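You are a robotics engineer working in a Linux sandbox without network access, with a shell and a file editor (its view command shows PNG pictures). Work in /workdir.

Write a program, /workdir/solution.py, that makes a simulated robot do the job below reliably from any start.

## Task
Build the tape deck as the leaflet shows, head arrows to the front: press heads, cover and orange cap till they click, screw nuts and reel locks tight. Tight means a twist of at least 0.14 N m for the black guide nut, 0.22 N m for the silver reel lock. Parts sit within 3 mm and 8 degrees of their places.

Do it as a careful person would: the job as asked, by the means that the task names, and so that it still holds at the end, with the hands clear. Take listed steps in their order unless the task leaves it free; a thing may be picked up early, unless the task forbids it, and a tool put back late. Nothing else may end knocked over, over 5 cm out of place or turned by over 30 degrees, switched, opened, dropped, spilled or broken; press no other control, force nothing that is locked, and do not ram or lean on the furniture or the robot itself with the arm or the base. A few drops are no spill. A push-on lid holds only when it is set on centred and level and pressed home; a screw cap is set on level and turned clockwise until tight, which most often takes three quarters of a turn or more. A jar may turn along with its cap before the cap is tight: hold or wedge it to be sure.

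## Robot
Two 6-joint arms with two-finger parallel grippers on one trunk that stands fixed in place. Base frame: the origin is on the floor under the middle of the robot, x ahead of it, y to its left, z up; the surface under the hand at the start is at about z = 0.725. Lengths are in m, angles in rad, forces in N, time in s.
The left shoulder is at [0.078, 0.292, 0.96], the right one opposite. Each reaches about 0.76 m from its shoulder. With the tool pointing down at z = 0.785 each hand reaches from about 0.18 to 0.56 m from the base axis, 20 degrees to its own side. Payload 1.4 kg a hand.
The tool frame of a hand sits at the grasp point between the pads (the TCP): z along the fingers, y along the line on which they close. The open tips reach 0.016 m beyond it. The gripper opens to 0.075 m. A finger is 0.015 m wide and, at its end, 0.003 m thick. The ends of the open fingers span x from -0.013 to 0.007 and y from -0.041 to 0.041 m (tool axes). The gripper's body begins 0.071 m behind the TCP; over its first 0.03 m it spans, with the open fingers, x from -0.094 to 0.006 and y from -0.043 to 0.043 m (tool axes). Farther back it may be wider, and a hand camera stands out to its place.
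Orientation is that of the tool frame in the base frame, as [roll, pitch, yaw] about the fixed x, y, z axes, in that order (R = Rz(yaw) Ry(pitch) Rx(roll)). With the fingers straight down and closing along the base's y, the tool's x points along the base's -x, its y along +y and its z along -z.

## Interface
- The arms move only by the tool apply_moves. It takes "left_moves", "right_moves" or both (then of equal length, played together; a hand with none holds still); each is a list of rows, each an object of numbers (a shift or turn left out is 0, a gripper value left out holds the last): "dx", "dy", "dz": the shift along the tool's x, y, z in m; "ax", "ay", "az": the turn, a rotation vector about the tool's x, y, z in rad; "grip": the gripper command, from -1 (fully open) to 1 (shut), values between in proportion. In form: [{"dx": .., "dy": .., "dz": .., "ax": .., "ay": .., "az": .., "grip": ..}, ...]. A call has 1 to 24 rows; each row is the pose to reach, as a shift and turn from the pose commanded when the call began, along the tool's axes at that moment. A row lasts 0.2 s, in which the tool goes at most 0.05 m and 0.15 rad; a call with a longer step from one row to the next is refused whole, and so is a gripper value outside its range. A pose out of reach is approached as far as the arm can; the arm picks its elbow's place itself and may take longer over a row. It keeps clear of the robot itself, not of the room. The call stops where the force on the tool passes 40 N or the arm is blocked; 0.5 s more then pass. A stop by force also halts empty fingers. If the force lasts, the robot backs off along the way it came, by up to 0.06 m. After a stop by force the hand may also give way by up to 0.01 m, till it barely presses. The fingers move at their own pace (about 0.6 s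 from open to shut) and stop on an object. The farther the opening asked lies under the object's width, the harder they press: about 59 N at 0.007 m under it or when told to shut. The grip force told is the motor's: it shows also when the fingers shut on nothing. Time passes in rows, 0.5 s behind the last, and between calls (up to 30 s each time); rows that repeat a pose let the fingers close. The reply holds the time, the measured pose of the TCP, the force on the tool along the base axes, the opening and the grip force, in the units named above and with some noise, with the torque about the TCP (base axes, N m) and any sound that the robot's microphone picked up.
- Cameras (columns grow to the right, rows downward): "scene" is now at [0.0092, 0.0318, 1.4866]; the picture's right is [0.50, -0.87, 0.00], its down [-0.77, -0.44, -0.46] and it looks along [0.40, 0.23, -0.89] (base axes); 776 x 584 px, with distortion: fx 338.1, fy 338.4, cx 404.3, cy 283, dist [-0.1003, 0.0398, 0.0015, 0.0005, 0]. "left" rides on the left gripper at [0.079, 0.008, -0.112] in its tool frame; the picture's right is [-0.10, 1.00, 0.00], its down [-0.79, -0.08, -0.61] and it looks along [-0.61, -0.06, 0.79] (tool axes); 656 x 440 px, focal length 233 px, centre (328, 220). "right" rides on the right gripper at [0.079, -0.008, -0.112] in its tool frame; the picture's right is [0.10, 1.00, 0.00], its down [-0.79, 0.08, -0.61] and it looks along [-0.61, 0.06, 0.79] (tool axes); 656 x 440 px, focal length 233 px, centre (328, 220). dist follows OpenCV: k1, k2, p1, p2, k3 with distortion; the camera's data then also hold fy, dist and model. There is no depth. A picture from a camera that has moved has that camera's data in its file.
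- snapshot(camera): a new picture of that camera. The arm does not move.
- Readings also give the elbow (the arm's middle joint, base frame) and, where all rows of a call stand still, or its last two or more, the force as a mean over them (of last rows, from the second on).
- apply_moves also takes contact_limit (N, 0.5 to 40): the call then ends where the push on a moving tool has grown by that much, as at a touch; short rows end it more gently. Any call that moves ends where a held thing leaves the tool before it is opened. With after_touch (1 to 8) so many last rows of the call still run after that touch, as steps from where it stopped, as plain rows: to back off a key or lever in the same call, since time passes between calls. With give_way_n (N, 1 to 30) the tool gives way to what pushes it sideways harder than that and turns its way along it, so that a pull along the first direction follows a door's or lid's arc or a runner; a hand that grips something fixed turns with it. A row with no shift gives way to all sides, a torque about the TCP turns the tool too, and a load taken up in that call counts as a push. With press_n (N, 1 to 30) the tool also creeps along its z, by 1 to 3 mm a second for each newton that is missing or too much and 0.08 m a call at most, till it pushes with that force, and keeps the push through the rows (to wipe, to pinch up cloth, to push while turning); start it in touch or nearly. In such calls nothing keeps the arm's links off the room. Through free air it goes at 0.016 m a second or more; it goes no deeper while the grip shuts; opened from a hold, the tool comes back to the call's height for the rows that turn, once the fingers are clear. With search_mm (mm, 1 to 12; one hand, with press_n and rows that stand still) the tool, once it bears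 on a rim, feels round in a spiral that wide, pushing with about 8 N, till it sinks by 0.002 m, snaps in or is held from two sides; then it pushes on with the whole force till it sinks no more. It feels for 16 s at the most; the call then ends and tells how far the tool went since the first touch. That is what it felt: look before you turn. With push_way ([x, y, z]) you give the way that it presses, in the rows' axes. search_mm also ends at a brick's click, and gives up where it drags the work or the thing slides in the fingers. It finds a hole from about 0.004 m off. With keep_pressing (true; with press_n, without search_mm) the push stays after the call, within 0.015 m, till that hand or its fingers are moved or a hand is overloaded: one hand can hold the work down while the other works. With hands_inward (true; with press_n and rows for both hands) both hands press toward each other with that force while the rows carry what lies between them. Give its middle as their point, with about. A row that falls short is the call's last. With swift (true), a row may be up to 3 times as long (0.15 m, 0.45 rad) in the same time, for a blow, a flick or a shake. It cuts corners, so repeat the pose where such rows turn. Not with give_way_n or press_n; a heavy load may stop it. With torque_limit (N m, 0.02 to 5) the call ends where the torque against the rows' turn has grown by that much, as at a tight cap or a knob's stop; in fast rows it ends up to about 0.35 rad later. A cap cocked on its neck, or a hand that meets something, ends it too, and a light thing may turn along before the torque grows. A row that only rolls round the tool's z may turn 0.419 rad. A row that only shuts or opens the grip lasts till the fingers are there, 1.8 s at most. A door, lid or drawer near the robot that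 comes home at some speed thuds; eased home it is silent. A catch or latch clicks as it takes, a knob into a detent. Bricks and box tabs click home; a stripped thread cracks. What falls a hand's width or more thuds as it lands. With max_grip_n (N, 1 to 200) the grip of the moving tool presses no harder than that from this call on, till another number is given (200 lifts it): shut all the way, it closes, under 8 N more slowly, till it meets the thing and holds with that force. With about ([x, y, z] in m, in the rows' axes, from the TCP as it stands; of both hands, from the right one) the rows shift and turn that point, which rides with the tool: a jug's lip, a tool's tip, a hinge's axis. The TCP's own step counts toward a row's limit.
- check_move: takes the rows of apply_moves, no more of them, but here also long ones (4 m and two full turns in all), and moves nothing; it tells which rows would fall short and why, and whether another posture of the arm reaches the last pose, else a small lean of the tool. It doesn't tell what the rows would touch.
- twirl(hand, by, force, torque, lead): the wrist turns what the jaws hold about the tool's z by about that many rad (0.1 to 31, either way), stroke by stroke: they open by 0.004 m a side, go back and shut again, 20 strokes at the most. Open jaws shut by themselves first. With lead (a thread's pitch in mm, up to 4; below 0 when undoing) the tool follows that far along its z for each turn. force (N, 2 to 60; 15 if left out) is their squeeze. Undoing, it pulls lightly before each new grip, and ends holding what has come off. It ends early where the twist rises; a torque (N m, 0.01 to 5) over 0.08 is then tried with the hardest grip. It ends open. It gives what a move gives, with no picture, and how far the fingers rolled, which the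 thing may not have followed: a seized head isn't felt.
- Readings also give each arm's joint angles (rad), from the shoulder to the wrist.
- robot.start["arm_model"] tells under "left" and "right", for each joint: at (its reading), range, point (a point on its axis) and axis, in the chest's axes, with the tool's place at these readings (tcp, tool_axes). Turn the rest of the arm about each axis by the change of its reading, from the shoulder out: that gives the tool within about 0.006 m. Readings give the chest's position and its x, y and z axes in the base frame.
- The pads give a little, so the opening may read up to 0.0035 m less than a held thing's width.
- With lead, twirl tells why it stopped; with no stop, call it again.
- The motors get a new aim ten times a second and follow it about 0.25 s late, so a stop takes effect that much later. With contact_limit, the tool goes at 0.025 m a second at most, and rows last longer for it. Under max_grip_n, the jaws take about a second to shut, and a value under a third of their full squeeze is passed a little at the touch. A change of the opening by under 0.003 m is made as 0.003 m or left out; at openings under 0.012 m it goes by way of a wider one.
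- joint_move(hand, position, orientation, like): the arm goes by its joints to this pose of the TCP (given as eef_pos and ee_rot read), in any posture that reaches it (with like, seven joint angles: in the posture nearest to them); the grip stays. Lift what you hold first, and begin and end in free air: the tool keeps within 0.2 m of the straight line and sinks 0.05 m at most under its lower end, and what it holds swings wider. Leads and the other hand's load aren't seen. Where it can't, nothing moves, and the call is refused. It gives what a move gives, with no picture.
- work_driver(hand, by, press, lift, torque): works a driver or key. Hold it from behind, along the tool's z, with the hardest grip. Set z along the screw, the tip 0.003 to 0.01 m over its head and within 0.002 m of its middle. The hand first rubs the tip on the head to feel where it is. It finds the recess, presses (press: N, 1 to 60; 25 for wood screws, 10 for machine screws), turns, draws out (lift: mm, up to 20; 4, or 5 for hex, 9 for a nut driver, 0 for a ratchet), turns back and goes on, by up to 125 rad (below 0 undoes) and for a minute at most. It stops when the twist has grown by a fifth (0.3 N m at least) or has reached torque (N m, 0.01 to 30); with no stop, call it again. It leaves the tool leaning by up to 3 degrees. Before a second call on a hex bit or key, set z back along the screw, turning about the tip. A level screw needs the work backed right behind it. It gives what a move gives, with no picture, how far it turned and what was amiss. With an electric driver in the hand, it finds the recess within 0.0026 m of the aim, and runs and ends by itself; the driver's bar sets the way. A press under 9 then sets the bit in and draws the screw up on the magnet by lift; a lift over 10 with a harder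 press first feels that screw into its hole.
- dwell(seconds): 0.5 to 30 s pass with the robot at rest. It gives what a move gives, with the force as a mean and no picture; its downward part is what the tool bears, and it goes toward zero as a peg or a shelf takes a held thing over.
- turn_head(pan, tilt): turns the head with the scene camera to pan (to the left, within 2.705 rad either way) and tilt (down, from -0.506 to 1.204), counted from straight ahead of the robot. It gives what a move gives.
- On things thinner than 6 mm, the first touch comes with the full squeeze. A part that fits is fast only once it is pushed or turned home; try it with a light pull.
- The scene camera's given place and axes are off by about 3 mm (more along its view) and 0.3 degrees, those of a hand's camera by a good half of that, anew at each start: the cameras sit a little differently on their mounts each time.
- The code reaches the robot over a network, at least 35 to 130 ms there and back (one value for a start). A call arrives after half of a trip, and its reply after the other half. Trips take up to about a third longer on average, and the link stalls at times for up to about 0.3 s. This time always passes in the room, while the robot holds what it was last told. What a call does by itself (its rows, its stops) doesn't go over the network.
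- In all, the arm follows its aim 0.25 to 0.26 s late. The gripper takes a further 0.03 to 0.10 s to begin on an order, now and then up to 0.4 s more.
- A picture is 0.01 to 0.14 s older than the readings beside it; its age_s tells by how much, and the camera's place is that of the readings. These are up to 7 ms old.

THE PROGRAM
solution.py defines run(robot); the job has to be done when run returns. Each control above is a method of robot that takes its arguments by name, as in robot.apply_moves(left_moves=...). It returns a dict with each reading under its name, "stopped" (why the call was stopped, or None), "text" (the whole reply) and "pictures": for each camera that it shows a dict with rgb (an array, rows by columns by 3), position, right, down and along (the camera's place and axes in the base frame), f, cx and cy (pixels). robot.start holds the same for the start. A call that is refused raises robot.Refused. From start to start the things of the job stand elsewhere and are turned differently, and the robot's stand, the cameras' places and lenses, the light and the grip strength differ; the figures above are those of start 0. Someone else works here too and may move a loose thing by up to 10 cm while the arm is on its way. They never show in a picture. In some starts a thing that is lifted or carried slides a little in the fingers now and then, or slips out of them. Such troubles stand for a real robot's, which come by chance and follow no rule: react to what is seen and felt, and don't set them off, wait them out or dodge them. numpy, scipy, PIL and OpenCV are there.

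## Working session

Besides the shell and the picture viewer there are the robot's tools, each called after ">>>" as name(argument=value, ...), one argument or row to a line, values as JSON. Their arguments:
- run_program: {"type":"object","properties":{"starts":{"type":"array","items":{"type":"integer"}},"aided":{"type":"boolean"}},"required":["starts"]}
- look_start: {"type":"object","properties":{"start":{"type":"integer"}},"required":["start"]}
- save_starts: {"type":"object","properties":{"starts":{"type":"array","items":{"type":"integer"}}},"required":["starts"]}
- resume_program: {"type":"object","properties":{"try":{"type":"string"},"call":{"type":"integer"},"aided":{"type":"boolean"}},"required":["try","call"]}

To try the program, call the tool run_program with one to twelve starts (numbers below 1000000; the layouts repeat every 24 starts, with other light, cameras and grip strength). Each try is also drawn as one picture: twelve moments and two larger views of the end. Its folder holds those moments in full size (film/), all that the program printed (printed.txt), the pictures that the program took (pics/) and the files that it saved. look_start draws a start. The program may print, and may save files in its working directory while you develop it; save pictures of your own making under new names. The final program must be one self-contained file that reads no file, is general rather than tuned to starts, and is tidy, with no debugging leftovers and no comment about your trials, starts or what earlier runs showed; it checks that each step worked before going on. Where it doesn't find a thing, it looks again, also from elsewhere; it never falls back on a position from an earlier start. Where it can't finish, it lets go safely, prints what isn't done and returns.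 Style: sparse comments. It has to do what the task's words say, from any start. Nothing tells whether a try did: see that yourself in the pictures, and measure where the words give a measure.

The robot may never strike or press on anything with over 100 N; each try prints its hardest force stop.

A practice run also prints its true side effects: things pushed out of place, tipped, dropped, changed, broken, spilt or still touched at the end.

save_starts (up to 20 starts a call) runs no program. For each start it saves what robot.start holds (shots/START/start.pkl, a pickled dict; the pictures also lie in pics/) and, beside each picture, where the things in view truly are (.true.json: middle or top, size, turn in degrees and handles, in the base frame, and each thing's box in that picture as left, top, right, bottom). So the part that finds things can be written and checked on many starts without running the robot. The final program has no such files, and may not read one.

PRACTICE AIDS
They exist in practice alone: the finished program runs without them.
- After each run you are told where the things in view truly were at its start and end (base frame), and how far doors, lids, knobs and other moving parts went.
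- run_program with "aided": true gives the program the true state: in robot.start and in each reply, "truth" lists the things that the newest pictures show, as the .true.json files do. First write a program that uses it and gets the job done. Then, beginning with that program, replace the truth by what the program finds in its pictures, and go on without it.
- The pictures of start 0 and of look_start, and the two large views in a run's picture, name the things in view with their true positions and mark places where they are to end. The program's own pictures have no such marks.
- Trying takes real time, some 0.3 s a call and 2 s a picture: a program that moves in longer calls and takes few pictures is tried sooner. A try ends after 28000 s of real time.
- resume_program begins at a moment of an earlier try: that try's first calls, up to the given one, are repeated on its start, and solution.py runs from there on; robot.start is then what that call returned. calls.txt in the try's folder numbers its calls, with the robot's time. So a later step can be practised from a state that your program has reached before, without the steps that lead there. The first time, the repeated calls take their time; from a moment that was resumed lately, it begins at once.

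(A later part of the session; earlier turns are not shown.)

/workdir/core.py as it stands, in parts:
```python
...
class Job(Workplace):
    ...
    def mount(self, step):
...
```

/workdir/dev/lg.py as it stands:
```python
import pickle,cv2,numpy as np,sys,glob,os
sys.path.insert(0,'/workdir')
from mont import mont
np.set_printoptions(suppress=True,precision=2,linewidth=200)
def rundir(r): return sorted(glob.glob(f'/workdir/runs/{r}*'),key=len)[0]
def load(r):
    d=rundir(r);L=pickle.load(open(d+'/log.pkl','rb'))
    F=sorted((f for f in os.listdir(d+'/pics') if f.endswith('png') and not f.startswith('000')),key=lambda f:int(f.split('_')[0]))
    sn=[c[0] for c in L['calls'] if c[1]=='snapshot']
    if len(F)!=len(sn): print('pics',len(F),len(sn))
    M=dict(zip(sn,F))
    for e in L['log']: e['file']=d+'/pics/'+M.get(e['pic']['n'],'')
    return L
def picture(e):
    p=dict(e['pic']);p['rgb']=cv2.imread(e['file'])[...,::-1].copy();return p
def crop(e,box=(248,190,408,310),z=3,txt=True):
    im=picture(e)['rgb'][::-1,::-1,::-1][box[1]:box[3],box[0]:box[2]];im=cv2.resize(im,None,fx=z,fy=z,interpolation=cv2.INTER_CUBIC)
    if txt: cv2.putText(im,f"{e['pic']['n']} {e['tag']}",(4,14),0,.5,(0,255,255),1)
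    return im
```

>>> run_program(
  starts=[1,2,22,3,8,0,7,11,13,17,20,23],
  aided=true,
)

```text
start 1: the program ran to its end; ended at 1079 s after 441 calls; force stops 0; side effects: none; picture: runs/022_start1/film.png
truly, at the start (base frame, m): bare tape deck middle [0.51, 0.27, 0.784], turned -90.0 degrees; brass spacer middle [0.376, 0.509, 0.742], turned 116.0 degrees; guide roller middle [0.319, 0.615, 0.733], turned -6.0 degrees; brass spacer middle [0.408, -0.009, 0.742], turned -150.0 degrees; guide roller middle [0.324, -0.045, 0.733], turned -148.0 degrees; capstan sleeve middle [0.453, 0.058, 0.748], turned -90.0 degrees; rubber pinch roller middle [0.453, 0.007, 0.744], turned -90.0 degrees; full silver reel middle [0.605, 0.538, 0.748], turned -90.0 degrees; empty gold reel middle [0.605, 0.002, 0.748], turned -90.0 degrees; black guide nut middle [0.398, 0.591, 0.743], turned -90.0 degrees; silver reel lock middle [0.455, 0.592, 0.744], turned -90.0 degrees; black guide nut middle [0.398, -0.051, 0.743], turned -90.0 degrees; silver reel lock middle [0.455, -0.052, 0.744], turned -90.0 degrees; black erase head middle [0.499, 0.538, 0.747], turned 1.0 degrees; red record head middle [0.51, 0.589, 0.747], turned -105.0 degrees; green playback head middle [0.51, 0.485, 0.747], turned -82.0 degrees
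truly, at the end (base frame, m): bare tape deck middle [0.51, 0.27, 0.784], turned -90.0 degrees; brass spacer middle [0.376, 0.509, 0.742], turned 116.0 degrees; guide roller middle [0.323, 0.618, 0.733], turned -8.0 degrees; brass spacer middle [0.408, -0.009, 0.742], turned -150.0 degrees; guide roller middle [0.325, -0.046, 0.733], turned -147.0 degrees; capstan sleeve middle [0.452, 0.213, 0.804], turned -30.0 degrees; rubber pinch roller middle [0.424, 0.206, 0.804], turned -135.0 degrees; full silver reel middle [0.556, 0.353, 0.81], turned -118.0 degrees; empty gold reel middle [0.555, 0.186, 0.81], turned -37.0 degrees; black guide nut middle [0.398, 0.591, 0.743], turned -90.0 degrees; silver reel lock middle [0.455, 0.592, 0.744], turned -90.0 degrees; black guide nut middle [0.398, -0.051, 0.743], turned -90.0 degrees; silver reel lock middle [0.455, -0.052, 0.744], turned -90.0 degrees; black erase head middle [0.499, 0.538, 0.747], turned 1.0 degrees; red record head middle [0.51, 0.589, 0.747], turned -105.0 degrees; green playback head middle [0.51, 0.485, 0.747], turned -82.0 degrees
head cover: test drop
head cover: it does not go on
head cover: it is not to be found
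head cover: it is not to be found
head cover: it is not to be found
head cover: it is not to be found
head cover: it is not to be found
head cover: it is not to be found
head cover: it is not to be found
SKIP the head cover has failed 9 times
full silver reel: test drop
empty gold reel: test drop
failed [3]
todo 0

start 2: the program ran to its end; ended at 1053 s after 334 calls; force stops 0; side effects: none; picture: runs/022_start2/film.png
truly, at the start (base frame, m): bare tape deck middle [0.51, 0.27, 0.784], turned -90.0 degrees; brass spacer middle [0.408, 0.706, 0.73], turned 107.0 degrees; guide roller middle [0.348, 0.506, 0.738], turned 94.0 degrees; brass spacer middle [0.314, 0.059, 0.73], turned 112.0 degrees; guide roller middle [0.352, -0.111, 0.733], turned 88.0 degrees; capstan sleeve middle [0.453, 0.058, 0.748], turned -90.0 degrees; rubber pinch roller middle [0.453, 0.007, 0.744], turned -90.0 degrees; full silver reel middle [0.605, 0.538, 0.748], turned -90.0 degrees; empty gold reel middle [0.605, 0.002, 0.748], turned -90.0 degrees; black guide nut middle [0.398, 0.591, 0.743], turned -90.0 degrees; silver reel lock middle [0.455, 0.592, 0.744], turned -90.0 degrees; black guide nut middle [0.398, -0.051, 0.743], turned -90.0 degrees; silver reel lock middle [0.455, -0.052, 0.744], turned -90.0 degrees; black erase head middle [0.51, 0.537, 0.747], turned -78.0 degrees; red record head middle [0.51, 0.589, 0.747], turned -105.0 degrees; green playback head middle [0.51, 0.485, 0.747], turned -82.0 degrees
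truly, at the end (base frame, m): bare tape deck middle [0.51, 0.27, 0.784], turned -90.0 degrees; brass spacer middle [0.408, 0.706, 0.73], turned 107.0 degrees; guide roller middle [0.348, 0.506, 0.738], turned 94.0 degrees; brass spacer middle [0.314, 0.059, 0.73], turned 112.0 degrees; guide roller middle [0.352, -0.111, 0.733], turned 88.0 degrees; capstan sleeve middle [0.452, 0.214, 0.804], turned -76.0 degrees; rubber pinch roller middle [0.424, 0.206, 0.804], turned 14.0 degrees; full silver reel middle [0.555, 0.352, 0.81], turned -146.0 degrees; empty gold reel middle [0.555, 0.186, 0.81], turned -29.0 degrees; black guide nut middle [0.398, 0.591, 0.743], turned -90.0 degrees; silver reel lock middle [0.455, 0.592, 0.744], turned -90.0 degrees; black guide nut middle [0.398, -0.051, 0.743], turned -90.0 degrees; silver reel lock middle [0.455, -0.052, 0.744], turned -90.0 degrees; black erase head middle [0.51, 0.537, 0.747], turned -78.0 degrees; red record head middle [0.51, 0.589, 0.747], turned -105.0 degrees; green playback head middle [0.51, 0.485, 0.747], turned -82.0 degrees
head cover: test drop
head cover: the fingers do not get a good hold of it
head cover: left hand out of reach, approached as far as the arm can
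head cover: left hand out of reach, approached as far as the arm can
head cover: left hand out of reach, approached as far as the arm can
head cover: left hand out of reach, approached as far as the arm can
head cover: left hand out of reach, approached as far as the arm can
head cover: left hand out of reach, approached as far as the arm can
head cover: left hand out of reach, approached as far as the arm can
SKIP the head cover has failed 9 times
recover failed left hand out of reach, approached as far as the arm can
full silver reel: test drop
empty gold reel: test drop
failed [3]
todo 0

start 22: the program ran to its end; ended at 492 s after 222 calls; force stops 0; side effects: none; picture: runs/022_start22/film.png
truly, at the start (base frame, m): bare tape deck middle [0.508, 0.336, 0.784], turned -7.0 degrees; brass spacer middle [0.272, 0.482, 0.73], turned 61.0 degrees; guide roller middle [0.316, 0.583, 0.733], turned 138.0 degrees; brass spacer middle [0.357, 0.092, 0.73], turned -139.0 degrees; guide roller middle [0.309, 0.098, 0.733], turned -47.0 degrees; capstan sleeve middle [0.505, 0.137, 0.748], turned -97.0 degrees; rubber pinch roller middle [0.453, 0.057, 0.744], turned -90.0 degrees; full silver reel middle [0.605, 0.588, 0.748], turned -90.0 degrees; empty gold reel middle [0.605, 0.052, 0.748], turned -90.0 degrees; black guide nut middle [0.379, 0.633, 0.743], turned 83.0 degrees; silver reel lock middle [0.455, 0.642, 0.744], turned -90.0 degrees; black guide nut middle [0.397, -0.013, 0.743], turned -97.0 degrees; silver reel lock middle [0.455, -0.002, 0.744], turned -90.0 degrees; black erase head middle [0.51, 0.587, 0.747], turned -78.0 degrees; red record head middle [0.51, 0.639, 0.747], turned -105.0 degrees; green playback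 head middle [0.51, 0.535, 0.747], turned -82.0 degrees
truly, at the end (base frame, m): bare tape deck middle [0.508, 0.336, 0.784], turned -7.0 degrees; brass spacer middle [0.272, 0.482, 0.73], turned 61.0 degrees; guide roller middle [0.316, 0.583, 0.733], turned 138.0 degrees; brass spacer middle [0.357, 0.092, 0.73], turned -139.0 degrees; guide roller middle [0.309, 0.098, 0.733], turned -47.0 degrees; capstan sleeve middle [0.557, 0.272, 0.804], turned 2.0 degrees; rubber pinch roller middle [0.562, 0.243, 0.804], turned -7.0 degrees; full silver reel middle [0.431, 0.391, 0.81], turned -88.0 degrees; empty gold reel middle [0.596, 0.371, 0.81], turned -42.0 degrees; black guide nut middle [0.379, 0.633, 0.743], turned 83.0 degrees; silver reel lock middle [0.455, 0.642, 0.744], turned -90.0 degrees; black guide nut middle [0.397, -0.013, 0.743], turned -96.0 degrees; silver reel lock middle [0.455, -0.002, 0.744], turned -90.0 degrees; black erase head middle [0.496, 0.583, 0.747], turned -77.0 degrees; red record head middle [0.51, 0.639, 0.747], turned -105.0 degrees; green playback head middle [0.51, 0.535, 0.747], turned -82.0 degrees
head cover: test drop
full silver reel: test drop
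empty gold reel: test drop
failed []
todo 0

start 3: the program ran to its end; ended at 799 s after 299 calls; force stops 0; side effects: none; picture: runs/022_start3/film.png
truly, at the start (base frame, m): bare tape deck middle [0.51, 0.27, 0.784], turned -90.0 degrees; brass spacer middle [0.359, 0.599, 0.73], turned 143.0 degrees; guide roller middle [0.315, 0.643, 0.733], turned 24.0 degrees; brass spacer middle [0.374, 0.057, 0.742], turned 159.0 degrees; guide roller middle [0.342, -0.031, 0.733], turned -35.0 degrees; capstan sleeve middle [0.655, 0.094, 0.748], turned 96.0 degrees; rubber pinch roller middle [0.453, 0.007, 0.744], turned -90.0 degrees; full silver reel middle [0.605, 0.538, 0.748], turned -90.0 degrees; empty gold reel middle [0.605, 0.002, 0.748], turned -90.0 degrees; black guide nut middle [0.398, 0.591, 0.743], turned -90.0 degrees; silver reel lock middle [0.455, 0.592, 0.744], turned -90.0 degrees; black guide nut middle [0.407, -0.041, 0.743], turned -105.0 degrees; silver reel lock middle [0.455, -0.052, 0.744], turned -90.0 degrees; black erase head middle [0.51, 0.537, 0.747], turned -78.0 degrees; red record head middle [0.51, 0.589, 0.747], turned -105.0 degrees; green playback head middle [0.505, 0.472, 0.747], turned 89.0 degrees
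truly, at the end (base frame, m): bare tape deck middle [0.51, 0.27, 0.784], turned -90.0 degrees; brass spacer middle [0.359, 0.599, 0.73], turned 143.0 degrees; guide roller middle [0.315, 0.643, 0.733], turned 24.0 degrees; brass spacer middle [0.374, 0.057, 0.742], turned 159.0 degrees; guide roller middle [0.342, -0.031, 0.733], turned -35.0 degrees; capstan sleeve middle [0.452, 0.214, 0.804], turned 126.0 degrees; rubber pinch roller middle [0.424, 0.206, 0.804], turned -75.0 degrees; full silver reel middle [0.556, 0.353, 0.81], turned -126.0 degrees; empty gold reel middle [0.556, 0.187, 0.81], turned -90.0 degrees; black guide nut middle [0.398, 0.591, 0.743], turned -90.0 degrees; silver reel lock middle [0.455, 0.592, 0.744], turned -90.0 degrees; black guide nut middle [0.407, -0.041, 0.743], turned -105.0 degrees; silver reel lock middle [0.455, -0.052, 0.744], turned -90.0 degrees; black erase head middle [0.51, 0.537, 0.747], turned -78.0 degrees; red record head middle [0.51, 0.589, 0.747], turned -105.0 degrees; green playback head middle [0.505, 0.472, 0.747], turned 89.0 degrees
head cover: test drop
full silver reel: test drop
empty gold reel: test drop
failed []
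todo 0

start 8: the program ran to its end; ended at 1176 s after 154 calls; force stops 0; side effects: none; picture: runs/022_start8/film.png
truly, at the start (base frame, m): bare tape deck middle [0.51, 0.27, 0.784], turned -90.0 degrees; brass spacer middle [0.299, 0.459, 0.73], turned -175.0 degrees; guide roller middle [0.315, 0.602, 0.733], turned -24.0 degrees; brass spacer middle [0.326, -0.141, 0.73], turned 46.0 degrees; guide roller middle [0.315, -0.091, 0.733], turned 19.0 degrees; capstan sleeve middle [0.654, 0.1, 0.748], turned -77.0 degrees; rubber pinch roller middle [0.453, 0.007, 0.744], turned -90.0 degrees; full silver reel middle [0.605, 0.538, 0.748], turned -90.0 degrees; empty gold reel middle [0.605, 0.002, 0.748], turned -90.0 degrees; black guide nut middle [0.398, 0.591, 0.743], turned -90.0 degrees; silver reel lock middle [0.455, 0.592, 0.744], turned -90.0 degrees; black guide nut middle [0.398, -0.051, 0.743], turned -90.0 degrees; silver reel lock middle [0.455, -0.052, 0.744], turned -90.0 degrees; black erase head middle [0.494, 0.534, 0.747], turned 107.0 degrees; red record head middle [0.51, 0.589, 0.747], turned -105.0 degrees; green playback head middle [0.51, 0.485, 0.747], turned -82.0 degrees
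truly, at the end (base frame, m): bare tape deck middle [0.51, 0.27, 0.784], turned -90.0 degrees; brass spacer middle [0.299, 0.459, 0.73], turned -175.0 degrees; guide roller middle [0.315, 0.602, 0.733], turned -24.0 degrees; brass spacer middle [0.326, -0.141, 0.73], turned 46.0 degrees; guide roller middle [0.315, -0.091, 0.733], turned 19.0 degrees; capstan sleeve middle [0.654, 0.1, 0.748], turned -77.0 degrees; rubber pinch roller middle [0.453, 0.007, 0.744], turned -90.0 degrees; full silver reel middle [0.605, 0.538, 0.748], turned -90.0 degrees; empty gold reel middle [0.605, 0.002, 0.748], turned -90.0 degrees; black guide nut middle [0.398, 0.591, 0.743], turned -90.0 degrees; silver reel lock middle [0.455, 0.592, 0.744], turned -90.0 degrees; black guide nut middle [0.398, -0.051, 0.743], turned -90.0 degrees; silver reel lock middle [0.455, -0.052, 0.744], turned -90.0 degrees; black erase head middle [0.494, 0.534, 0.747], turned 107.0 degrees; red record head middle [0.51, 0.589, 0.747], turned -105.0 degrees; head cover middle [0.313, 0.306, 0.745], turned 1.0 degrees
head cover: test drop
line 1508, in go
    stopped = self.arm.go(**options)
  File "solution.py", line 1160, in go
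    stopped = self.read(self.robot.apply_moves(**{self.side + "_moves": rows}, **options))
                        ~~~~~~~~~~~~~~~~~~~~~~^^^^^^^^^^^^^^^^^^^^^^^^^^^^^^^^^^^^^^^^^^^
  File "solution.py", line 2116, in g
    if s.clock > CAP_ or _time.process_time() > 900: raise TimeoutError('dev cap')
                                                     ^^^^^^^^^^^^^^^^^^^^^^^^^^^^^
TimeoutError: dev cap

start 0: the program ran to its end; ended at 1186 s after 134 calls; force stops 0; side effects: none; picture: runs/022_start0/film.png
truly, at the start (base frame, m): bare tape deck middle [0.51, 0.27, 0.784], turned -90.0 degrees; brass spacer middle [0.293, 0.45, 0.73], turned -158.0 degrees; guide roller middle [0.316, 0.558, 0.733], turned -145.0 degrees; brass spacer middle [0.324, 0.001, 0.73], turned -128.0 degrees; guide roller middle [0.309, -0.069, 0.733], turned 176.0 degrees; capstan sleeve middle [0.453, 0.058, 0.748], turned -90.0 degrees; rubber pinch roller middle [0.453, 0.007, 0.744], turned -90.0 degrees; full silver reel middle [0.605, 0.538, 0.748], turned -90.0 degrees; empty gold reel middle [0.605, 0.002, 0.748], turned -90.0 degrees; black guide nut middle [0.386, 0.584, 0.743], turned 160.0 degrees; silver reel lock middle [0.455, 0.592, 0.744], turned -90.0 degrees; black guide nut middle [0.398, -0.051, 0.743], turned -90.0 degrees; silver reel lock middle [0.455, -0.052, 0.744], turned -90.0 degrees; black erase head middle [0.51, 0.537, 0.747], turned -78.0 degrees; red record head middle [0.51, 0.589, 0.747], turned -105.0 degrees; green playback head middle [0.51, 0.485, 0.747], turned -82.0 degrees
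truly, at the end (base frame, m): bare tape deck middle [0.51, 0.27, 0.784], turned -90.0 degrees; brass spacer middle [0.293, 0.45, 0.73], turned -158.0 degrees; guide roller middle [0.316, 0.558, 0.733], turned -145.0 degrees; brass spacer middle [0.324, 0.001, 0.73], turned -128.0 degrees; guide roller middle [0.309, -0.069, 0.733], turned 176.0 degrees; rubber pinch roller middle [0.453, 0.007, 0.744], turned -90.0 degrees; full silver reel middle [0.605, 0.538, 0.748], turned -90.0 degrees; empty gold reel middle [0.605, 0.002, 0.748], turned -90.0 degrees; black guide nut middle [0.386, 0.584, 0.743], turned 160.0 degrees; silver reel lock middle [0.455, 0.592, 0.744], turned -90.0 degrees; black guide nut middle [0.398, -0.051, 0.743], turned -90.0 degrees; silver reel lock middle [0.455, -0.052, 0.744], turned -90.0 degrees; black erase head middle [0.51, 0.537, 0.747], turned -78.0 degrees; red record head middle [0.51, 0.589, 0.747], turned -105.0 degrees; green playback head middle [0.51, 0.485, 0.747], turned -82.0 degrees; head cover middle [0.535, -0.012, 0.752], turned -74.0 degrees
head cover: test drop
line 1508, in go
    stopped = self.arm.go(**options)
  File "solution.py", line 1160, in go
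    stopped = self.read(self.robot.apply_moves(**{self.side + "_moves": rows}, **options))
                        ~~~~~~~~~~~~~~~~~~~~~~^^^^^^^^^^^^^^^^^^^^^^^^^^^^^^^^^^^^^^^^^^^
  File "solution.py", line 2116, in g
    if s.clock > CAP_ or _time.process_time() > 900: raise TimeoutError('dev cap')
                                                     ^^^^^^^^^^^^^^^^^^^^^^^^^^^^^
TimeoutError: dev cap

start 7: the program ran to its end; ended at 414 s after 209 calls; force stops 0; side effects: none; picture: runs/022_start7/film.png
truly, at the start (base frame, m): bare tape deck middle [0.51, 0.27, 0.784], turned -90.0 degrees; brass spacer middle [0.322, 0.658, 0.73], turned 99.0 degrees; guide roller middle [0.356, 0.542, 0.733], turned -62.0 degrees; brass spacer middle [0.305, -0.128, 0.73], turned -46.0 degrees; guide roller middle [0.317, 0.062, 0.733], turned 118.0 degrees; capstan sleeve middle [0.453, 0.058, 0.748], turned -90.0 degrees; rubber pinch roller middle [0.464, 0.007, 0.744], turned -87.0 degrees; full silver reel middle [0.605, 0.538, 0.748], turned -90.0 degrees; empty gold reel middle [0.605, 0.002, 0.748], turned -90.0 degrees; black guide nut middle [0.398, 0.591, 0.743], turned -90.0 degrees; silver reel lock middle [0.456, 0.602, 0.744], turned 125.0 degrees; black guide nut middle [0.398, -0.051, 0.743], turned -90.0 degrees; silver reel lock middle [0.455, -0.052, 0.744], turned -90.0 degrees; black erase head middle [0.51, 0.537, 0.747], turned -78.0 degrees; red record head middle [0.513, 0.605, 0.747], turned 164.0 degrees; green playback head middle [0.51, 0.485, 0.747], turned -82.0 degrees
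truly, at the end (base frame, m): bare tape deck middle [0.51, 0.27, 0.784], turned -90.0 degrees; brass spacer middle [0.322, 0.658, 0.73], turned 99.0 degrees; guide roller middle [0.356, 0.542, 0.733], turned -62.0 degrees; brass spacer middle [0.305, -0.128, 0.73], turned -46.0 degrees; guide roller middle [0.317, 0.062, 0.733], turned 118.0 degrees; capstan sleeve middle [0.452, 0.214, 0.804], turned -64.0 degrees; rubber pinch roller middle [0.424, 0.206, 0.804], turned -73.0 degrees; full silver reel middle [0.555, 0.353, 0.81], turned -110.0 degrees; empty gold reel middle [0.555, 0.187, 0.81], turned -135.0 degrees; black guide nut middle [0.398, 0.591, 0.743], turned -90.0 degrees; silver reel lock middle [0.456, 0.602, 0.744], turned 125.0 degrees; black guide nut middle [0.398, -0.051, 0.743], turned -90.0 degrees; silver reel lock middle [0.455, -0.052, 0.744], turned -90.0 degrees; black erase head middle [0.502, 0.537, 0.747], turned -91.0 degrees; red record head middle [0.513, 0.605, 0.747], turned 163.0 degrees; green playback head middle [0.51, 0.485, 0.747], turned -82.0 degrees
head cover: test drop
full silver reel: test drop
empty gold reel: test drop
empty gold reel: stopped in row 7 (left hand): the held thing left the tool; the commanded pose is now the measured one
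failed []
todo 0

start 11: the program ran to its end; ended at 1095 s after 313 calls; force stops 0; side effects: none; picture: runs/022_start11/film.png
truly, at the start (base frame, m): bare tape deck middle [0.491, 0.364, 0.782], turned 0.0 degrees; brass spacer middle [0.308, 0.518, 0.73], turned 2.0 degrees; guide roller middle [0.302, 0.657, 0.733], turned 51.0 degrees; brass spacer middle [0.274, 0.132, 0.73], turned -105.0 degrees; guide roller middle [0.347, 0.155, 0.733], turned 81.0 degrees; capstan sleeve middle [0.453, 0.108, 0.748], turned -90.0 degrees; rubber pinch roller middle [0.457, 0.151, 0.744], turned 116.0 degrees; full silver reel middle [0.605, 0.588, 0.748], turned -90.0 degrees; empty gold reel middle [0.605, 0.052, 0.748], turned -90.0 degrees; black guide nut middle [0.398, 0.641, 0.743], turned -90.0 degrees; silver reel lock middle [0.455, 0.642, 0.744], turned -90.0 degrees; black guide nut middle [0.398, -0.001, 0.743], turned -90.0 degrees; silver reel lock middle [0.455, -0.002, 0.744], turned -90.0 degrees; black erase head middle [0.51, 0.587, 0.747], turned -78.0 degrees; red record head middle [0.51, 0.639, 0.747], turned -105.0 degrees; green playback head middle [0.51, 0.535, 0.747], turned -82.0 degrees
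truly, at the end (base frame, m): bare tape deck middle [0.491, 0.364, 0.782], turned 0.0 degrees; brass spacer middle [0.308, 0.518, 0.73], turned 2.0 degrees; guide roller middle [0.302, 0.657, 0.733], turned 51.0 degrees; brass spacer middle [0.274, 0.132, 0.73], turned -105.0 degrees; guide roller middle [0.347, 0.155, 0.733], turned 81.0 degrees; capstan sleeve middle [0.547, 0.306, 0.803], turned 30.0 degrees; rubber pinch roller middle [0.554, 0.277, 0.803], turned 101.0 degrees; full silver reel middle [0.408, 0.41, 0.807], turned -88.0 degrees; empty gold reel middle [0.575, 0.408, 0.809], turned -43.0 degrees; black guide nut middle [0.398, 0.641, 0.743], turned -90.0 degrees; silver reel lock middle [0.455, 0.642, 0.744], turned -90.0 degrees; black guide nut middle [0.398, -0.001, 0.743], turned -90.0 degrees; silver reel lock middle [0.454, -0.003, 0.744], turned -89.0 degrees; black erase head middle [0.497, 0.586, 0.747], turned -95.0 degrees; red record head middle [0.51, 0.639, 0.747], turned -105.0 degrees; green playback head middle [0.508, 0.534, 0.747], turned -76.0 degrees
head cover: test drop
head cover: it is not between the fingers
full silver reel: test drop
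empty gold reel: test drop
failed []
todo 0

start 13: the program ran to its end; ended at 344 s after 180 calls; force stops 0; side effects: none; picture: runs/022_start13/film.png
truly, at the start (base frame, m): bare tape deck middle [0.51, 0.27, 0.784], turned -90.0 degrees; brass spacer middle [0.308, 0.64, 0.73], turned 87.0 degrees; guide roller middle [0.315, 0.443, 0.733], turned -134.0 degrees; brass spacer middle [0.365, -0.095, 0.73], turned 75.0 degrees; guide roller middle [0.352, 0.074, 0.733], turned 160.0 degrees; capstan sleeve middle [0.453, 0.058, 0.748], turned -90.0 degrees; rubber pinch roller middle [0.453, 0.007, 0.744], turned -90.0 degrees; full silver reel middle [0.605, 0.538, 0.748], turned -90.0 degrees; empty gold reel middle [0.605, 0.002, 0.748], turned -90.0 degrees; black guide nut middle [0.398, 0.591, 0.743], turned -90.0 degrees; silver reel lock middle [0.455, 0.592, 0.744], turned -90.0 degrees; black guide nut middle [0.398, -0.051, 0.743], turned -90.0 degrees; silver reel lock middle [0.455, -0.052, 0.744], turned -90.0 degrees; black erase head middle [0.51, 0.537, 0.747], turned -78.0 degrees; red record head middle [0.51, 0.589, 0.747], turned -105.0 degrees; green playback head middle [0.51, 0.485, 0.747], turned -82.0 degrees
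truly, at the end (base frame, m): bare tape deck middle [0.51, 0.27, 0.784], turned -90.0 degrees; brass spacer middle [0.308, 0.64, 0.73], turned 87.0 degrees; guide roller middle [0.315, 0.443, 0.733], turned -134.0 degrees; brass spacer middle [0.365, -0.095, 0.73], turned 75.0 degrees; guide roller middle [0.352, 0.074, 0.733], turned 160.0 degrees; capstan sleeve middle [0.452, 0.214, 0.804], turned 0.0 degrees; rubber pinch roller middle [0.424, 0.206, 0.804], turned -45.0 degrees; full silver reel middle [0.556, 0.353, 0.81], turned -113.0 degrees; empty gold reel middle [0.555, 0.187, 0.81], turned -99.0 degrees; black guide nut middle [0.398, 0.591, 0.743], turned -90.0 degrees; silver reel lock middle [0.455, 0.592, 0.744], turned -90.0 degrees; black guide nut middle [0.398, -0.051, 0.743], turned -90.0 degrees; silver reel lock middle [0.455, -0.052, 0.744], turned -90.0 degrees; black erase head middle [0.51, 0.537, 0.747], turned -78.0 degrees; red record head middle [0.51, 0.589, 0.747], turned -105.0 degrees; green playback head middle [0.51, 0.485, 0.747], turned -82.0 degrees
head cover: test drop
full silver reel: test drop
empty gold reel: test drop
failed []
todo 0

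start 17: the program ran to its end; ended at 1187 s after 160 calls; force stops 0; side effects: pb deck cover is still touched; picture: runs/022_start17/film.png
truly, at the start (base frame, m): bare tape deck middle [0.51, 0.27, 0.784], turned -90.0 degrees; brass spacer middle [0.296, 0.449, 0.73], turned 5.0 degrees; guide roller middle [0.306, 0.616, 0.733], turned -141.0 degrees; brass spacer middle [0.276, -0.103, 0.73], turned -27.0 degrees; guide roller middle [0.305, 0.029, 0.733], turned -78.0 degrees; capstan sleeve middle [0.453, 0.058, 0.748], turned -90.0 degrees; rubber pinch roller middle [0.453, 0.007, 0.744], turned -90.0 degrees; full silver reel middle [0.605, 0.538, 0.748], turned -90.0 degrees; empty gold reel middle [0.605, 0.002, 0.748], turned -90.0 degrees; black guide nut middle [0.383, 0.596, 0.743], turned -10.0 degrees; silver reel lock middle [0.455, 0.592, 0.744], turned -90.0 degrees; black guide nut middle [0.398, -0.051, 0.743], turned -90.0 degrees; silver reel lock middle [0.455, -0.052, 0.744], turned -90.0 degrees; black erase head middle [0.51, 0.537, 0.747], turned -78.0 degrees; red record head middle [0.51, 0.589, 0.747], turned -105.0 degrees; green playback head middle [0.498, 0.493, 0.747], turned 175.0 degrees
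truly, at the end (base frame, m): bare tape deck middle [0.51, 0.27, 0.784], turned -90.0 degrees; brass spacer middle [0.296, 0.449, 0.73], turned 5.0 degrees; brass spacer middle [0.276, -0.103, 0.73], turned -27.0 degrees; guide roller middle [0.305, 0.029, 0.733], turned -78.0 degrees; capstan sleeve middle [0.453, 0.058, 0.748], turned -90.0 degrees; rubber pinch roller middle [0.453, 0.007, 0.744], turned -90.0 degrees; full silver reel middle [0.605, 0.538, 0.748], turned -90.0 degrees; empty gold reel middle [0.605, 0.002, 0.748], turned -90.0 degrees; black guide nut middle [0.383, 0.596, 0.743], turned -10.0 degrees; silver reel lock middle [0.455, 0.592, 0.744], turned -90.0 degrees; black guide nut middle [0.398, -0.051, 0.743], turned -90.0 degrees; silver reel lock middle [0.455, -0.052, 0.744], turned -90.0 degrees; black erase head middle [0.51, 0.537, 0.747], turned -78.0 degrees; red record head middle [0.51, 0.589, 0.747], turned -105.0 degrees; green playback head middle [0.498, 0.493, 0.747], turned 175.0 degrees; head cover middle [0.623, 0.567, 0.838], turned -7.0 degrees
head cover: test drop
line 1508, in go
    stopped = self.arm.go(**options)
  File "solution.py", line 1160, in go
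    stopped = self.read(self.robot.apply_moves(**{self.side + "_moves": rows}, **options))
                        ~~~~~~~~~~~~~~~~~~~~~~^^^^^^^^^^^^^^^^^^^^^^^^^^^^^^^^^^^^^^^^^^^
  File "solution.py", line 2116, in g
    if s.clock > CAP_ or _time.process_time() > 900: raise TimeoutError('dev cap')
                                                     ^^^^^^^^^^^^^^^^^^^^^^^^^^^^^
TimeoutError: dev cap

start 20: the program ran to its end; ended at 683 s after 269 calls; force stops 0; side effects: none; picture: runs/022_start20/film.png
truly, at the start (base frame, m): bare tape deck middle [0.51, 0.27, 0.784], turned -90.0 degrees; brass spacer middle [0.229, 0.506, 0.73], turned -178.0 degrees; guide roller middle [0.351, 0.418, 0.733], turned 131.0 degrees; brass spacer middle [0.232, 0.021, 0.73], turned -137.0 degrees; guide roller middle [0.316, 0.058, 0.733], turned 105.0 degrees; capstan sleeve middle [0.453, 0.058, 0.748], turned -90.0 degrees; rubber pinch roller middle [0.453, 0.007, 0.744], turned -90.0 degrees; full silver reel middle [0.605, 0.538, 0.748], turned -90.0 degrees; empty gold reel middle [0.605, 0.002, 0.748], turned -90.0 degrees; black guide nut middle [0.397, 0.574, 0.743], turned 68.0 degrees; silver reel lock middle [0.455, 0.592, 0.744], turned -90.0 degrees; black guide nut middle [0.398, -0.051, 0.743], turned -90.0 degrees; silver reel lock middle [0.455, -0.052, 0.744], turned -90.0 degrees; black erase head middle [0.51, 0.537, 0.747], turned -78.0 degrees; red record head middle [0.51, 0.589, 0.747], turned -105.0 degrees; green playback head middle [0.493, 0.496, 0.747], turned -94.0 degrees
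truly, at the end (base frame, m): bare tape deck middle [0.51, 0.27, 0.784], turned -90.0 degrees; brass spacer middle [0.229, 0.506, 0.73], turned -178.0 degrees; guide roller middle [0.351, 0.418, 0.733], turned 131.0 degrees; brass spacer middle [0.232, 0.021, 0.73], turned -137.0 degrees; guide roller middle [0.316, 0.058, 0.733], turned 105.0 degrees; capstan sleeve middle [0.452, 0.213, 0.804], turned -62.0 degrees; rubber pinch roller middle [0.424, 0.205, 0.804], turned -135.0 degrees; full silver reel middle [0.556, 0.353, 0.81], turned -131.0 degrees; empty gold reel middle [0.556, 0.186, 0.81], turned -71.0 degrees; black guide nut middle [0.397, 0.574, 0.743], turned 68.0 degrees; silver reel lock middle [0.455, 0.592, 0.744], turned -90.0 degrees; black guide nut middle [0.398, -0.051, 0.743], turned -90.0 degrees; silver reel lock middle [0.455, -0.052, 0.744], turned -90.0 degrees; black erase head middle [0.503, 0.536, 0.747], turned -99.0 degrees; red record head middle [0.51, 0.589, 0.747], turned -105.0 degrees; green playback head middle [0.493, 0.496, 0.747], turned -94.0 degrees
head cover: test drop
head cover: stopped in row 10 (left hand): the held thing left the tool; the commanded pose is now the measured one
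full silver reel: test drop
empty gold reel: test drop
failed []
todo 0

start 23: the program ran to its end; ended at 1447 s after 312 calls; force stops 0; side effects: none; picture: runs/022_start23/film.png
truly, at the start (base frame, m): bare tape deck middle [0.558, 0.231, 0.784], turned 176.0 degrees; brass spacer middle [0.217, 0.353, 0.73], turned 16.0 degrees; guide roller middle [0.397, 0.624, 0.733], turned -46.0 degrees; brass spacer middle [0.384, 0.045, 0.73], turned -147.0 degrees; guide roller middle [0.359, -0.081, 0.733], turned 147.0 degrees; capstan sleeve middle [0.503, 0.008, 0.748], turned -90.0 degrees; rubber pinch roller middle [0.503, -0.043, 0.744], turned -90.0 degrees; full silver reel middle [0.655, 0.488, 0.748], turned -90.0 degrees; empty gold reel middle [0.655, -0.048, 0.748], turned -90.0 degrees; black guide nut middle [0.448, 0.541, 0.743], turned -90.0 degrees; silver reel lock middle [0.505, 0.542, 0.744], turned -90.0 degrees; black guide nut middle [0.448, -0.101, 0.743], turned -90.0 degrees; silver reel lock middle [0.505, -0.102, 0.744], turned -90.0 degrees; black erase head middle [0.56, 0.487, 0.747], turned -78.0 degrees; red record head middle [0.56, 0.539, 0.747], turned -105.0 degrees; green playback head middle [0.56, 0.435, 0.747], turned -82.0 degrees
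truly, at the end (base frame, m): bare tape deck middle [0.558, 0.231, 0.784], turned 176.0 degrees; brass spacer middle [0.217, 0.353, 0.73], turned 16.0 degrees; guide roller middle [0.397, 0.624, 0.733], turned -46.0 degrees; brass spacer middle [0.384, 0.045, 0.73], turned -147.0 degrees; guide roller middle [0.359, -0.081, 0.733], turned 147.0 degrees; capstan sleeve middle [0.505, 0.292, 0.804], turned -33.0 degrees; rubber pinch roller middle [0.499, 0.321, 0.804], turned -92.0 degrees; full silver reel middle [0.638, 0.181, 0.81], turned -140.0 degrees; empty gold reel middle [0.661, -0.058, 0.748], turned -71.0 degrees; black guide nut middle [0.448, 0.541, 0.743], turned -90.0 degrees; silver reel lock middle [0.505, 0.542, 0.744], turned -90.0 degrees; black guide nut middle [0.448, -0.101, 0.743], turned -90.0 degrees; silver reel lock middle [0.505, -0.102, 0.744], turned -90.0 degrees; head cover middle [0.592, 0.299, 0.807], turned 177.0 degrees; tape deck parts board middle [0.57, 0.22, 0.731], turned -90.0 degrees; red synth plug middle [0.45, -0.176, 0.744], turned 0.0 degrees
head cover: test drop
head cover: none is found that can be taken
full silver reel: test drop
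empty gold reel: test drop
line 1508, in go
    stopped = self.arm.go(**options)
  File "solution.py", line 1160, in go
    stopped = self.read(self.robot.apply_moves(**{self.side + "_moves": rows}, **options))
                        ~~~~~~~~~~~~~~~~~~~~~~^^^^^^^^^^^^^^^^^^^^^^^^^^^^^^^^^^^^^^^^^^^
  File "solution.py", line 2116, in g
    if s.clock > CAP_ or _time.process_time() > 900: raise TimeoutError('dev cap')
                                                     ^^^^^^^^^^^^^^^^^^^^^^^^^^^^^
TimeoutError: dev cap
```

```bash
cd /workdir; cat > dev/k.sh <<'EOF'
#!/bin/bash
# k.sh run_start from to [name]: condensed log
awk -v a=$2 -v b=$3 '$1>=a && $1<=b && $1 ~ /^[0-9]+$/' /workdir/runs/$1/out.txt | grep -v " look [a-z]* " | sed 's/  */ /g; s/\[ /[/g; s/\. / /g; s/\.\]/]/g' | sed "s/\(SURVEY [^]]*\]\).*\(${4:-head cover} [0-9][^;]*\).*/\1 \2/; s/\(SURVEY \[[^]]*\]\) .*;.*/\1/; s/stopped in row.*hand)://; s/mount.*//" | cut -c1-${5:-150}
EOF
chmod +x dev/k.sh; for s in 0 8 17; do echo "=== $s"; dev/k.sh 022_start$s 28 200; done
```

```text
=== 0
28 load 0.84 ch [0.5 -0.3 -0 ] tilt 0
28 picked True 37.0 tips 15.23
28 TESTDROP -59 76
31 PRINT head cover: test drop
31 RESUME
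36 SITS 0.01 [0 -0 8.2] 0 truth None
66 SURVEY ['head cover'] head cover 0.44 [606 -144 749] t114
68 inspect None at [606 -144 749] was 0.44 
70 inspect None at [398 -149 748] was 0.36 
74 inspect None at [228 883 747] was 0.36 
79 inspect None at [286 -365 750] was 0.35 
84 inspect None at [258 921 744] was 0.31 
87 inspect None at [382 517 743] was 0.30 
90 inspect None at [572 113 814] was 0.49 
93 inspect None at [409 886 750] was 0.30 
95 inspect 0.46 moved [9.6 -22.9 -6.9] tilt 98 [('capstan sleeve', 0.35)]
98 inspect None at [401 549 761] was 0.46 
98 GIVEUP 0.28 [711 -141 764] 109
100 inspect None at [461 784 747] was 0.28 
102 inspect None at [488 684 747] was 0.28 
105 inspect None at [457 -87 762] was 0.27 
105 GIVEUP 0.27 [620 879 747] 121
107 inspect None at [665 67 745] was 0.27 
107 GIVEUP 0.26 [649 -147 739] 0
109 inspect None at [458 -252 740] was 0.26 
109 GIVEUP 0.27 [607 -196 741] 0
134 Traceback (most recent call last):
134 PRINT line 1508, in go
134 END 1186.1 920.6
=== 8
28 between 0.81 tilt 0 miss [1.6 0.4 -0.6]
30 load 0.82 ch [0.4 -1.1 0.2] tilt 0
30 picked True 37.2 tips 15.78
30 TESTDROP 47 74
33 PRINT head cover: test drop
33 RESUME
38 SITS 0.0 [-0 0 -0.3] 0 truth None
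40 SURVEY [] head cover 0.67 [492 18 757] t152
43 inspect None at [492 18 757] was 0.67 
50 SURVEY [] head cover 0.52 [606 -140 750] t114
52 inspect None at [606 -140 750] was 0.52 
55 inspect 0.44 moved [-0.7 1 0.9] tilt 148 
55 plan False [491 19 758] pitch 31 take 53 30 [-42 45 27 -109 41 108] place 34 30 [-43 55 27 -30 38 -25]
57 between 0.59 tilt 151 miss [2.8 0.4 2.8]
59 between 0.68 tilt 151 miss [1.5 -0.4 1.5]
62 between 0.71 tilt 151 miss [3.5 3.7 -1.3]
64 between 0.71 tilt 152 miss [0.3 0.7 0.4]
67 between 0.71 tilt 150 miss [-0.2 0.6 -1.1]
69 load 0.67 ch [0.1 0.2 0.1] tilt 150
69 picked False 10.9 tips 12.27
69 SETDOWN
79 inspect None at [242 296 781] was 0.70 [('black erase head', 0.3)]
81 SURVEY [] head cover 0.50 [372 -85 760] t114
83 inspect None at [372 -85 760] was 0.50 
86 inspect 0.54 moved [-1.3 -2.1 -0.9] tilt 90 [('silver reel lock', 0.45), ('black erase head', 0.33), ('guide roller', 0.4)]
86 plan False [244 295 779] pitch -40 take 21 30 [-33 43 30 -39 23 -33] place 24 30 [-26 46 23 -33 21 -24]
88 between 0.3 tilt 89 miss [2.4 -1.9 -3.3]
90 between 0.38 tilt 89 miss [-0.1 0.2 -1.1]
92 load 0.39 ch [0.4 -0.8 -0.3] tilt 89
92 picked True 11.1 tips 33.78
92 SETDOWN
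100 inspect None at [245 300 781] was 0.70 
109 SURVEY [] head cover 0.54 [313 305 751] t161
111 inspect None at [313 305 751] was 0.54 
113 inspect 0.31 moved [-11 5 1.3] tilt 126 
115 inspect None at [435 -102 746] was 0.31 [('black erase head', 0.37)]
118 inspect None at [379 559 779] was 0.29 
120 inspect None at [518 675 757] was 0.28 
120 GIVEUP 0.26 [735 -126 748] 0
151 SURVEY ['head cover'] head cover 0.37 [315 307 742] t172
154 inspect None at [315 307 742] was 0.37 
154 GIVEUP 0.32 [329 -345 743] 102
154 Traceback (most recent call last):
154 PRINT line 1508, in go
154 END 1175.1 905.02
=== 17
34 SURVEY [] head cover 0.95 [509 -3 750] t0
34 == 3 head cover clock 127.7 cpu 60
37 inspect 0.83 moved [-1.9 -3.6 0.5] tilt 0 
37 plan True [507 -7 751] pitch 20 take 33 56 [-30 67 -42 -37 -21 -52] place 44 56 [5 31 10 -40 -24 -90]
39 between 0.78 tilt 0 miss [0 0.2 -2 ]
41 between 0.77 tilt 0 miss [-0.5 0.1 -2.5]
43 between 0.73 tilt 0 miss [0.2 -1.2 0.8]
45 load 0.69 ch [0.6 -0.6 0.1] tilt 0
45 picked True 37.2 tips 15.44
45 TESTDROP -33 82
48 PRINT head cover: test drop
48 RESUME
53 SITS 0.0 [-0 0 -0.1] 0 truth None
60 SURVEY [] head cover 0.62 [525 -8 756] t85
62 inspect 0.60 moved [-1.5 -6.4 -3.8] tilt 90 
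62 plan False [524 -14 752] pitch 31 take 26 30 [-26 60 -28 -53 -29 -45] place 28 30 [-43 50 32 -33 36 -21]
64 between 0.43 tilt 89 miss [1.8 4.8 3.3]
66 between 0.42 tilt 90 miss [0.3 -1.2 -0.7]
68 load 0.46 ch [0.3 -0.3 -0 ] tilt 90
68 picked True 11.0 tips 26.72
68 SETDOWN
77 inspect None at [246 298 781] was 0.70 [('black erase head', 0.31)]
106 SURVEY ['head cover'] head cover 0.41 [314 -350 743] t102
106 GIVEUP 0.41 [314 -350 743] 102
109 inspect None at [410 762 748] was 0.39 
112 inspect None at [340 875 750] was 0.39 
117 inspect None at [239 -332 791] was 0.35 
120 inspect 0.40 moved [-1 -4.7 3.7] tilt 90 [('silver reel lock', 0.3), ('guide roller', 0.37), ('black guide nut', 0.31), ('capstan sleeve', 0.31)]
120 plan False [248 296 781] pitch -39 take 21 30 [-38 29 44 -48 26 -41] place 21 30 [-47 35 35 -40 23 -29]
122 between 0.18 tilt 90 miss [0.1 -3.1 -1.6]
124 between 0.18 tilt 91 miss [-1.2 1.2 0.8]
126 load 0.08 ch [-0.5 -0.5 -0 ] tilt 91
126 picked True 10.7 tips 63.68
126 SETDOWN
134 inspect 0.56 moved [2.6 7.7 -2.1] tilt 90 [('guide roller', 0.3)]
137 inspect None at [247 259 779] was 0.56 
160 Traceback (most recent call last):
160 PRINT line 1508, in go
160 END 1186.9 911.04
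```

```bash
cd /workdir; python dev/show.py wide 022_start0 38 40 44 022_start8 43 79 86 022_start17 77 120 134
```

```text
(no output)
```

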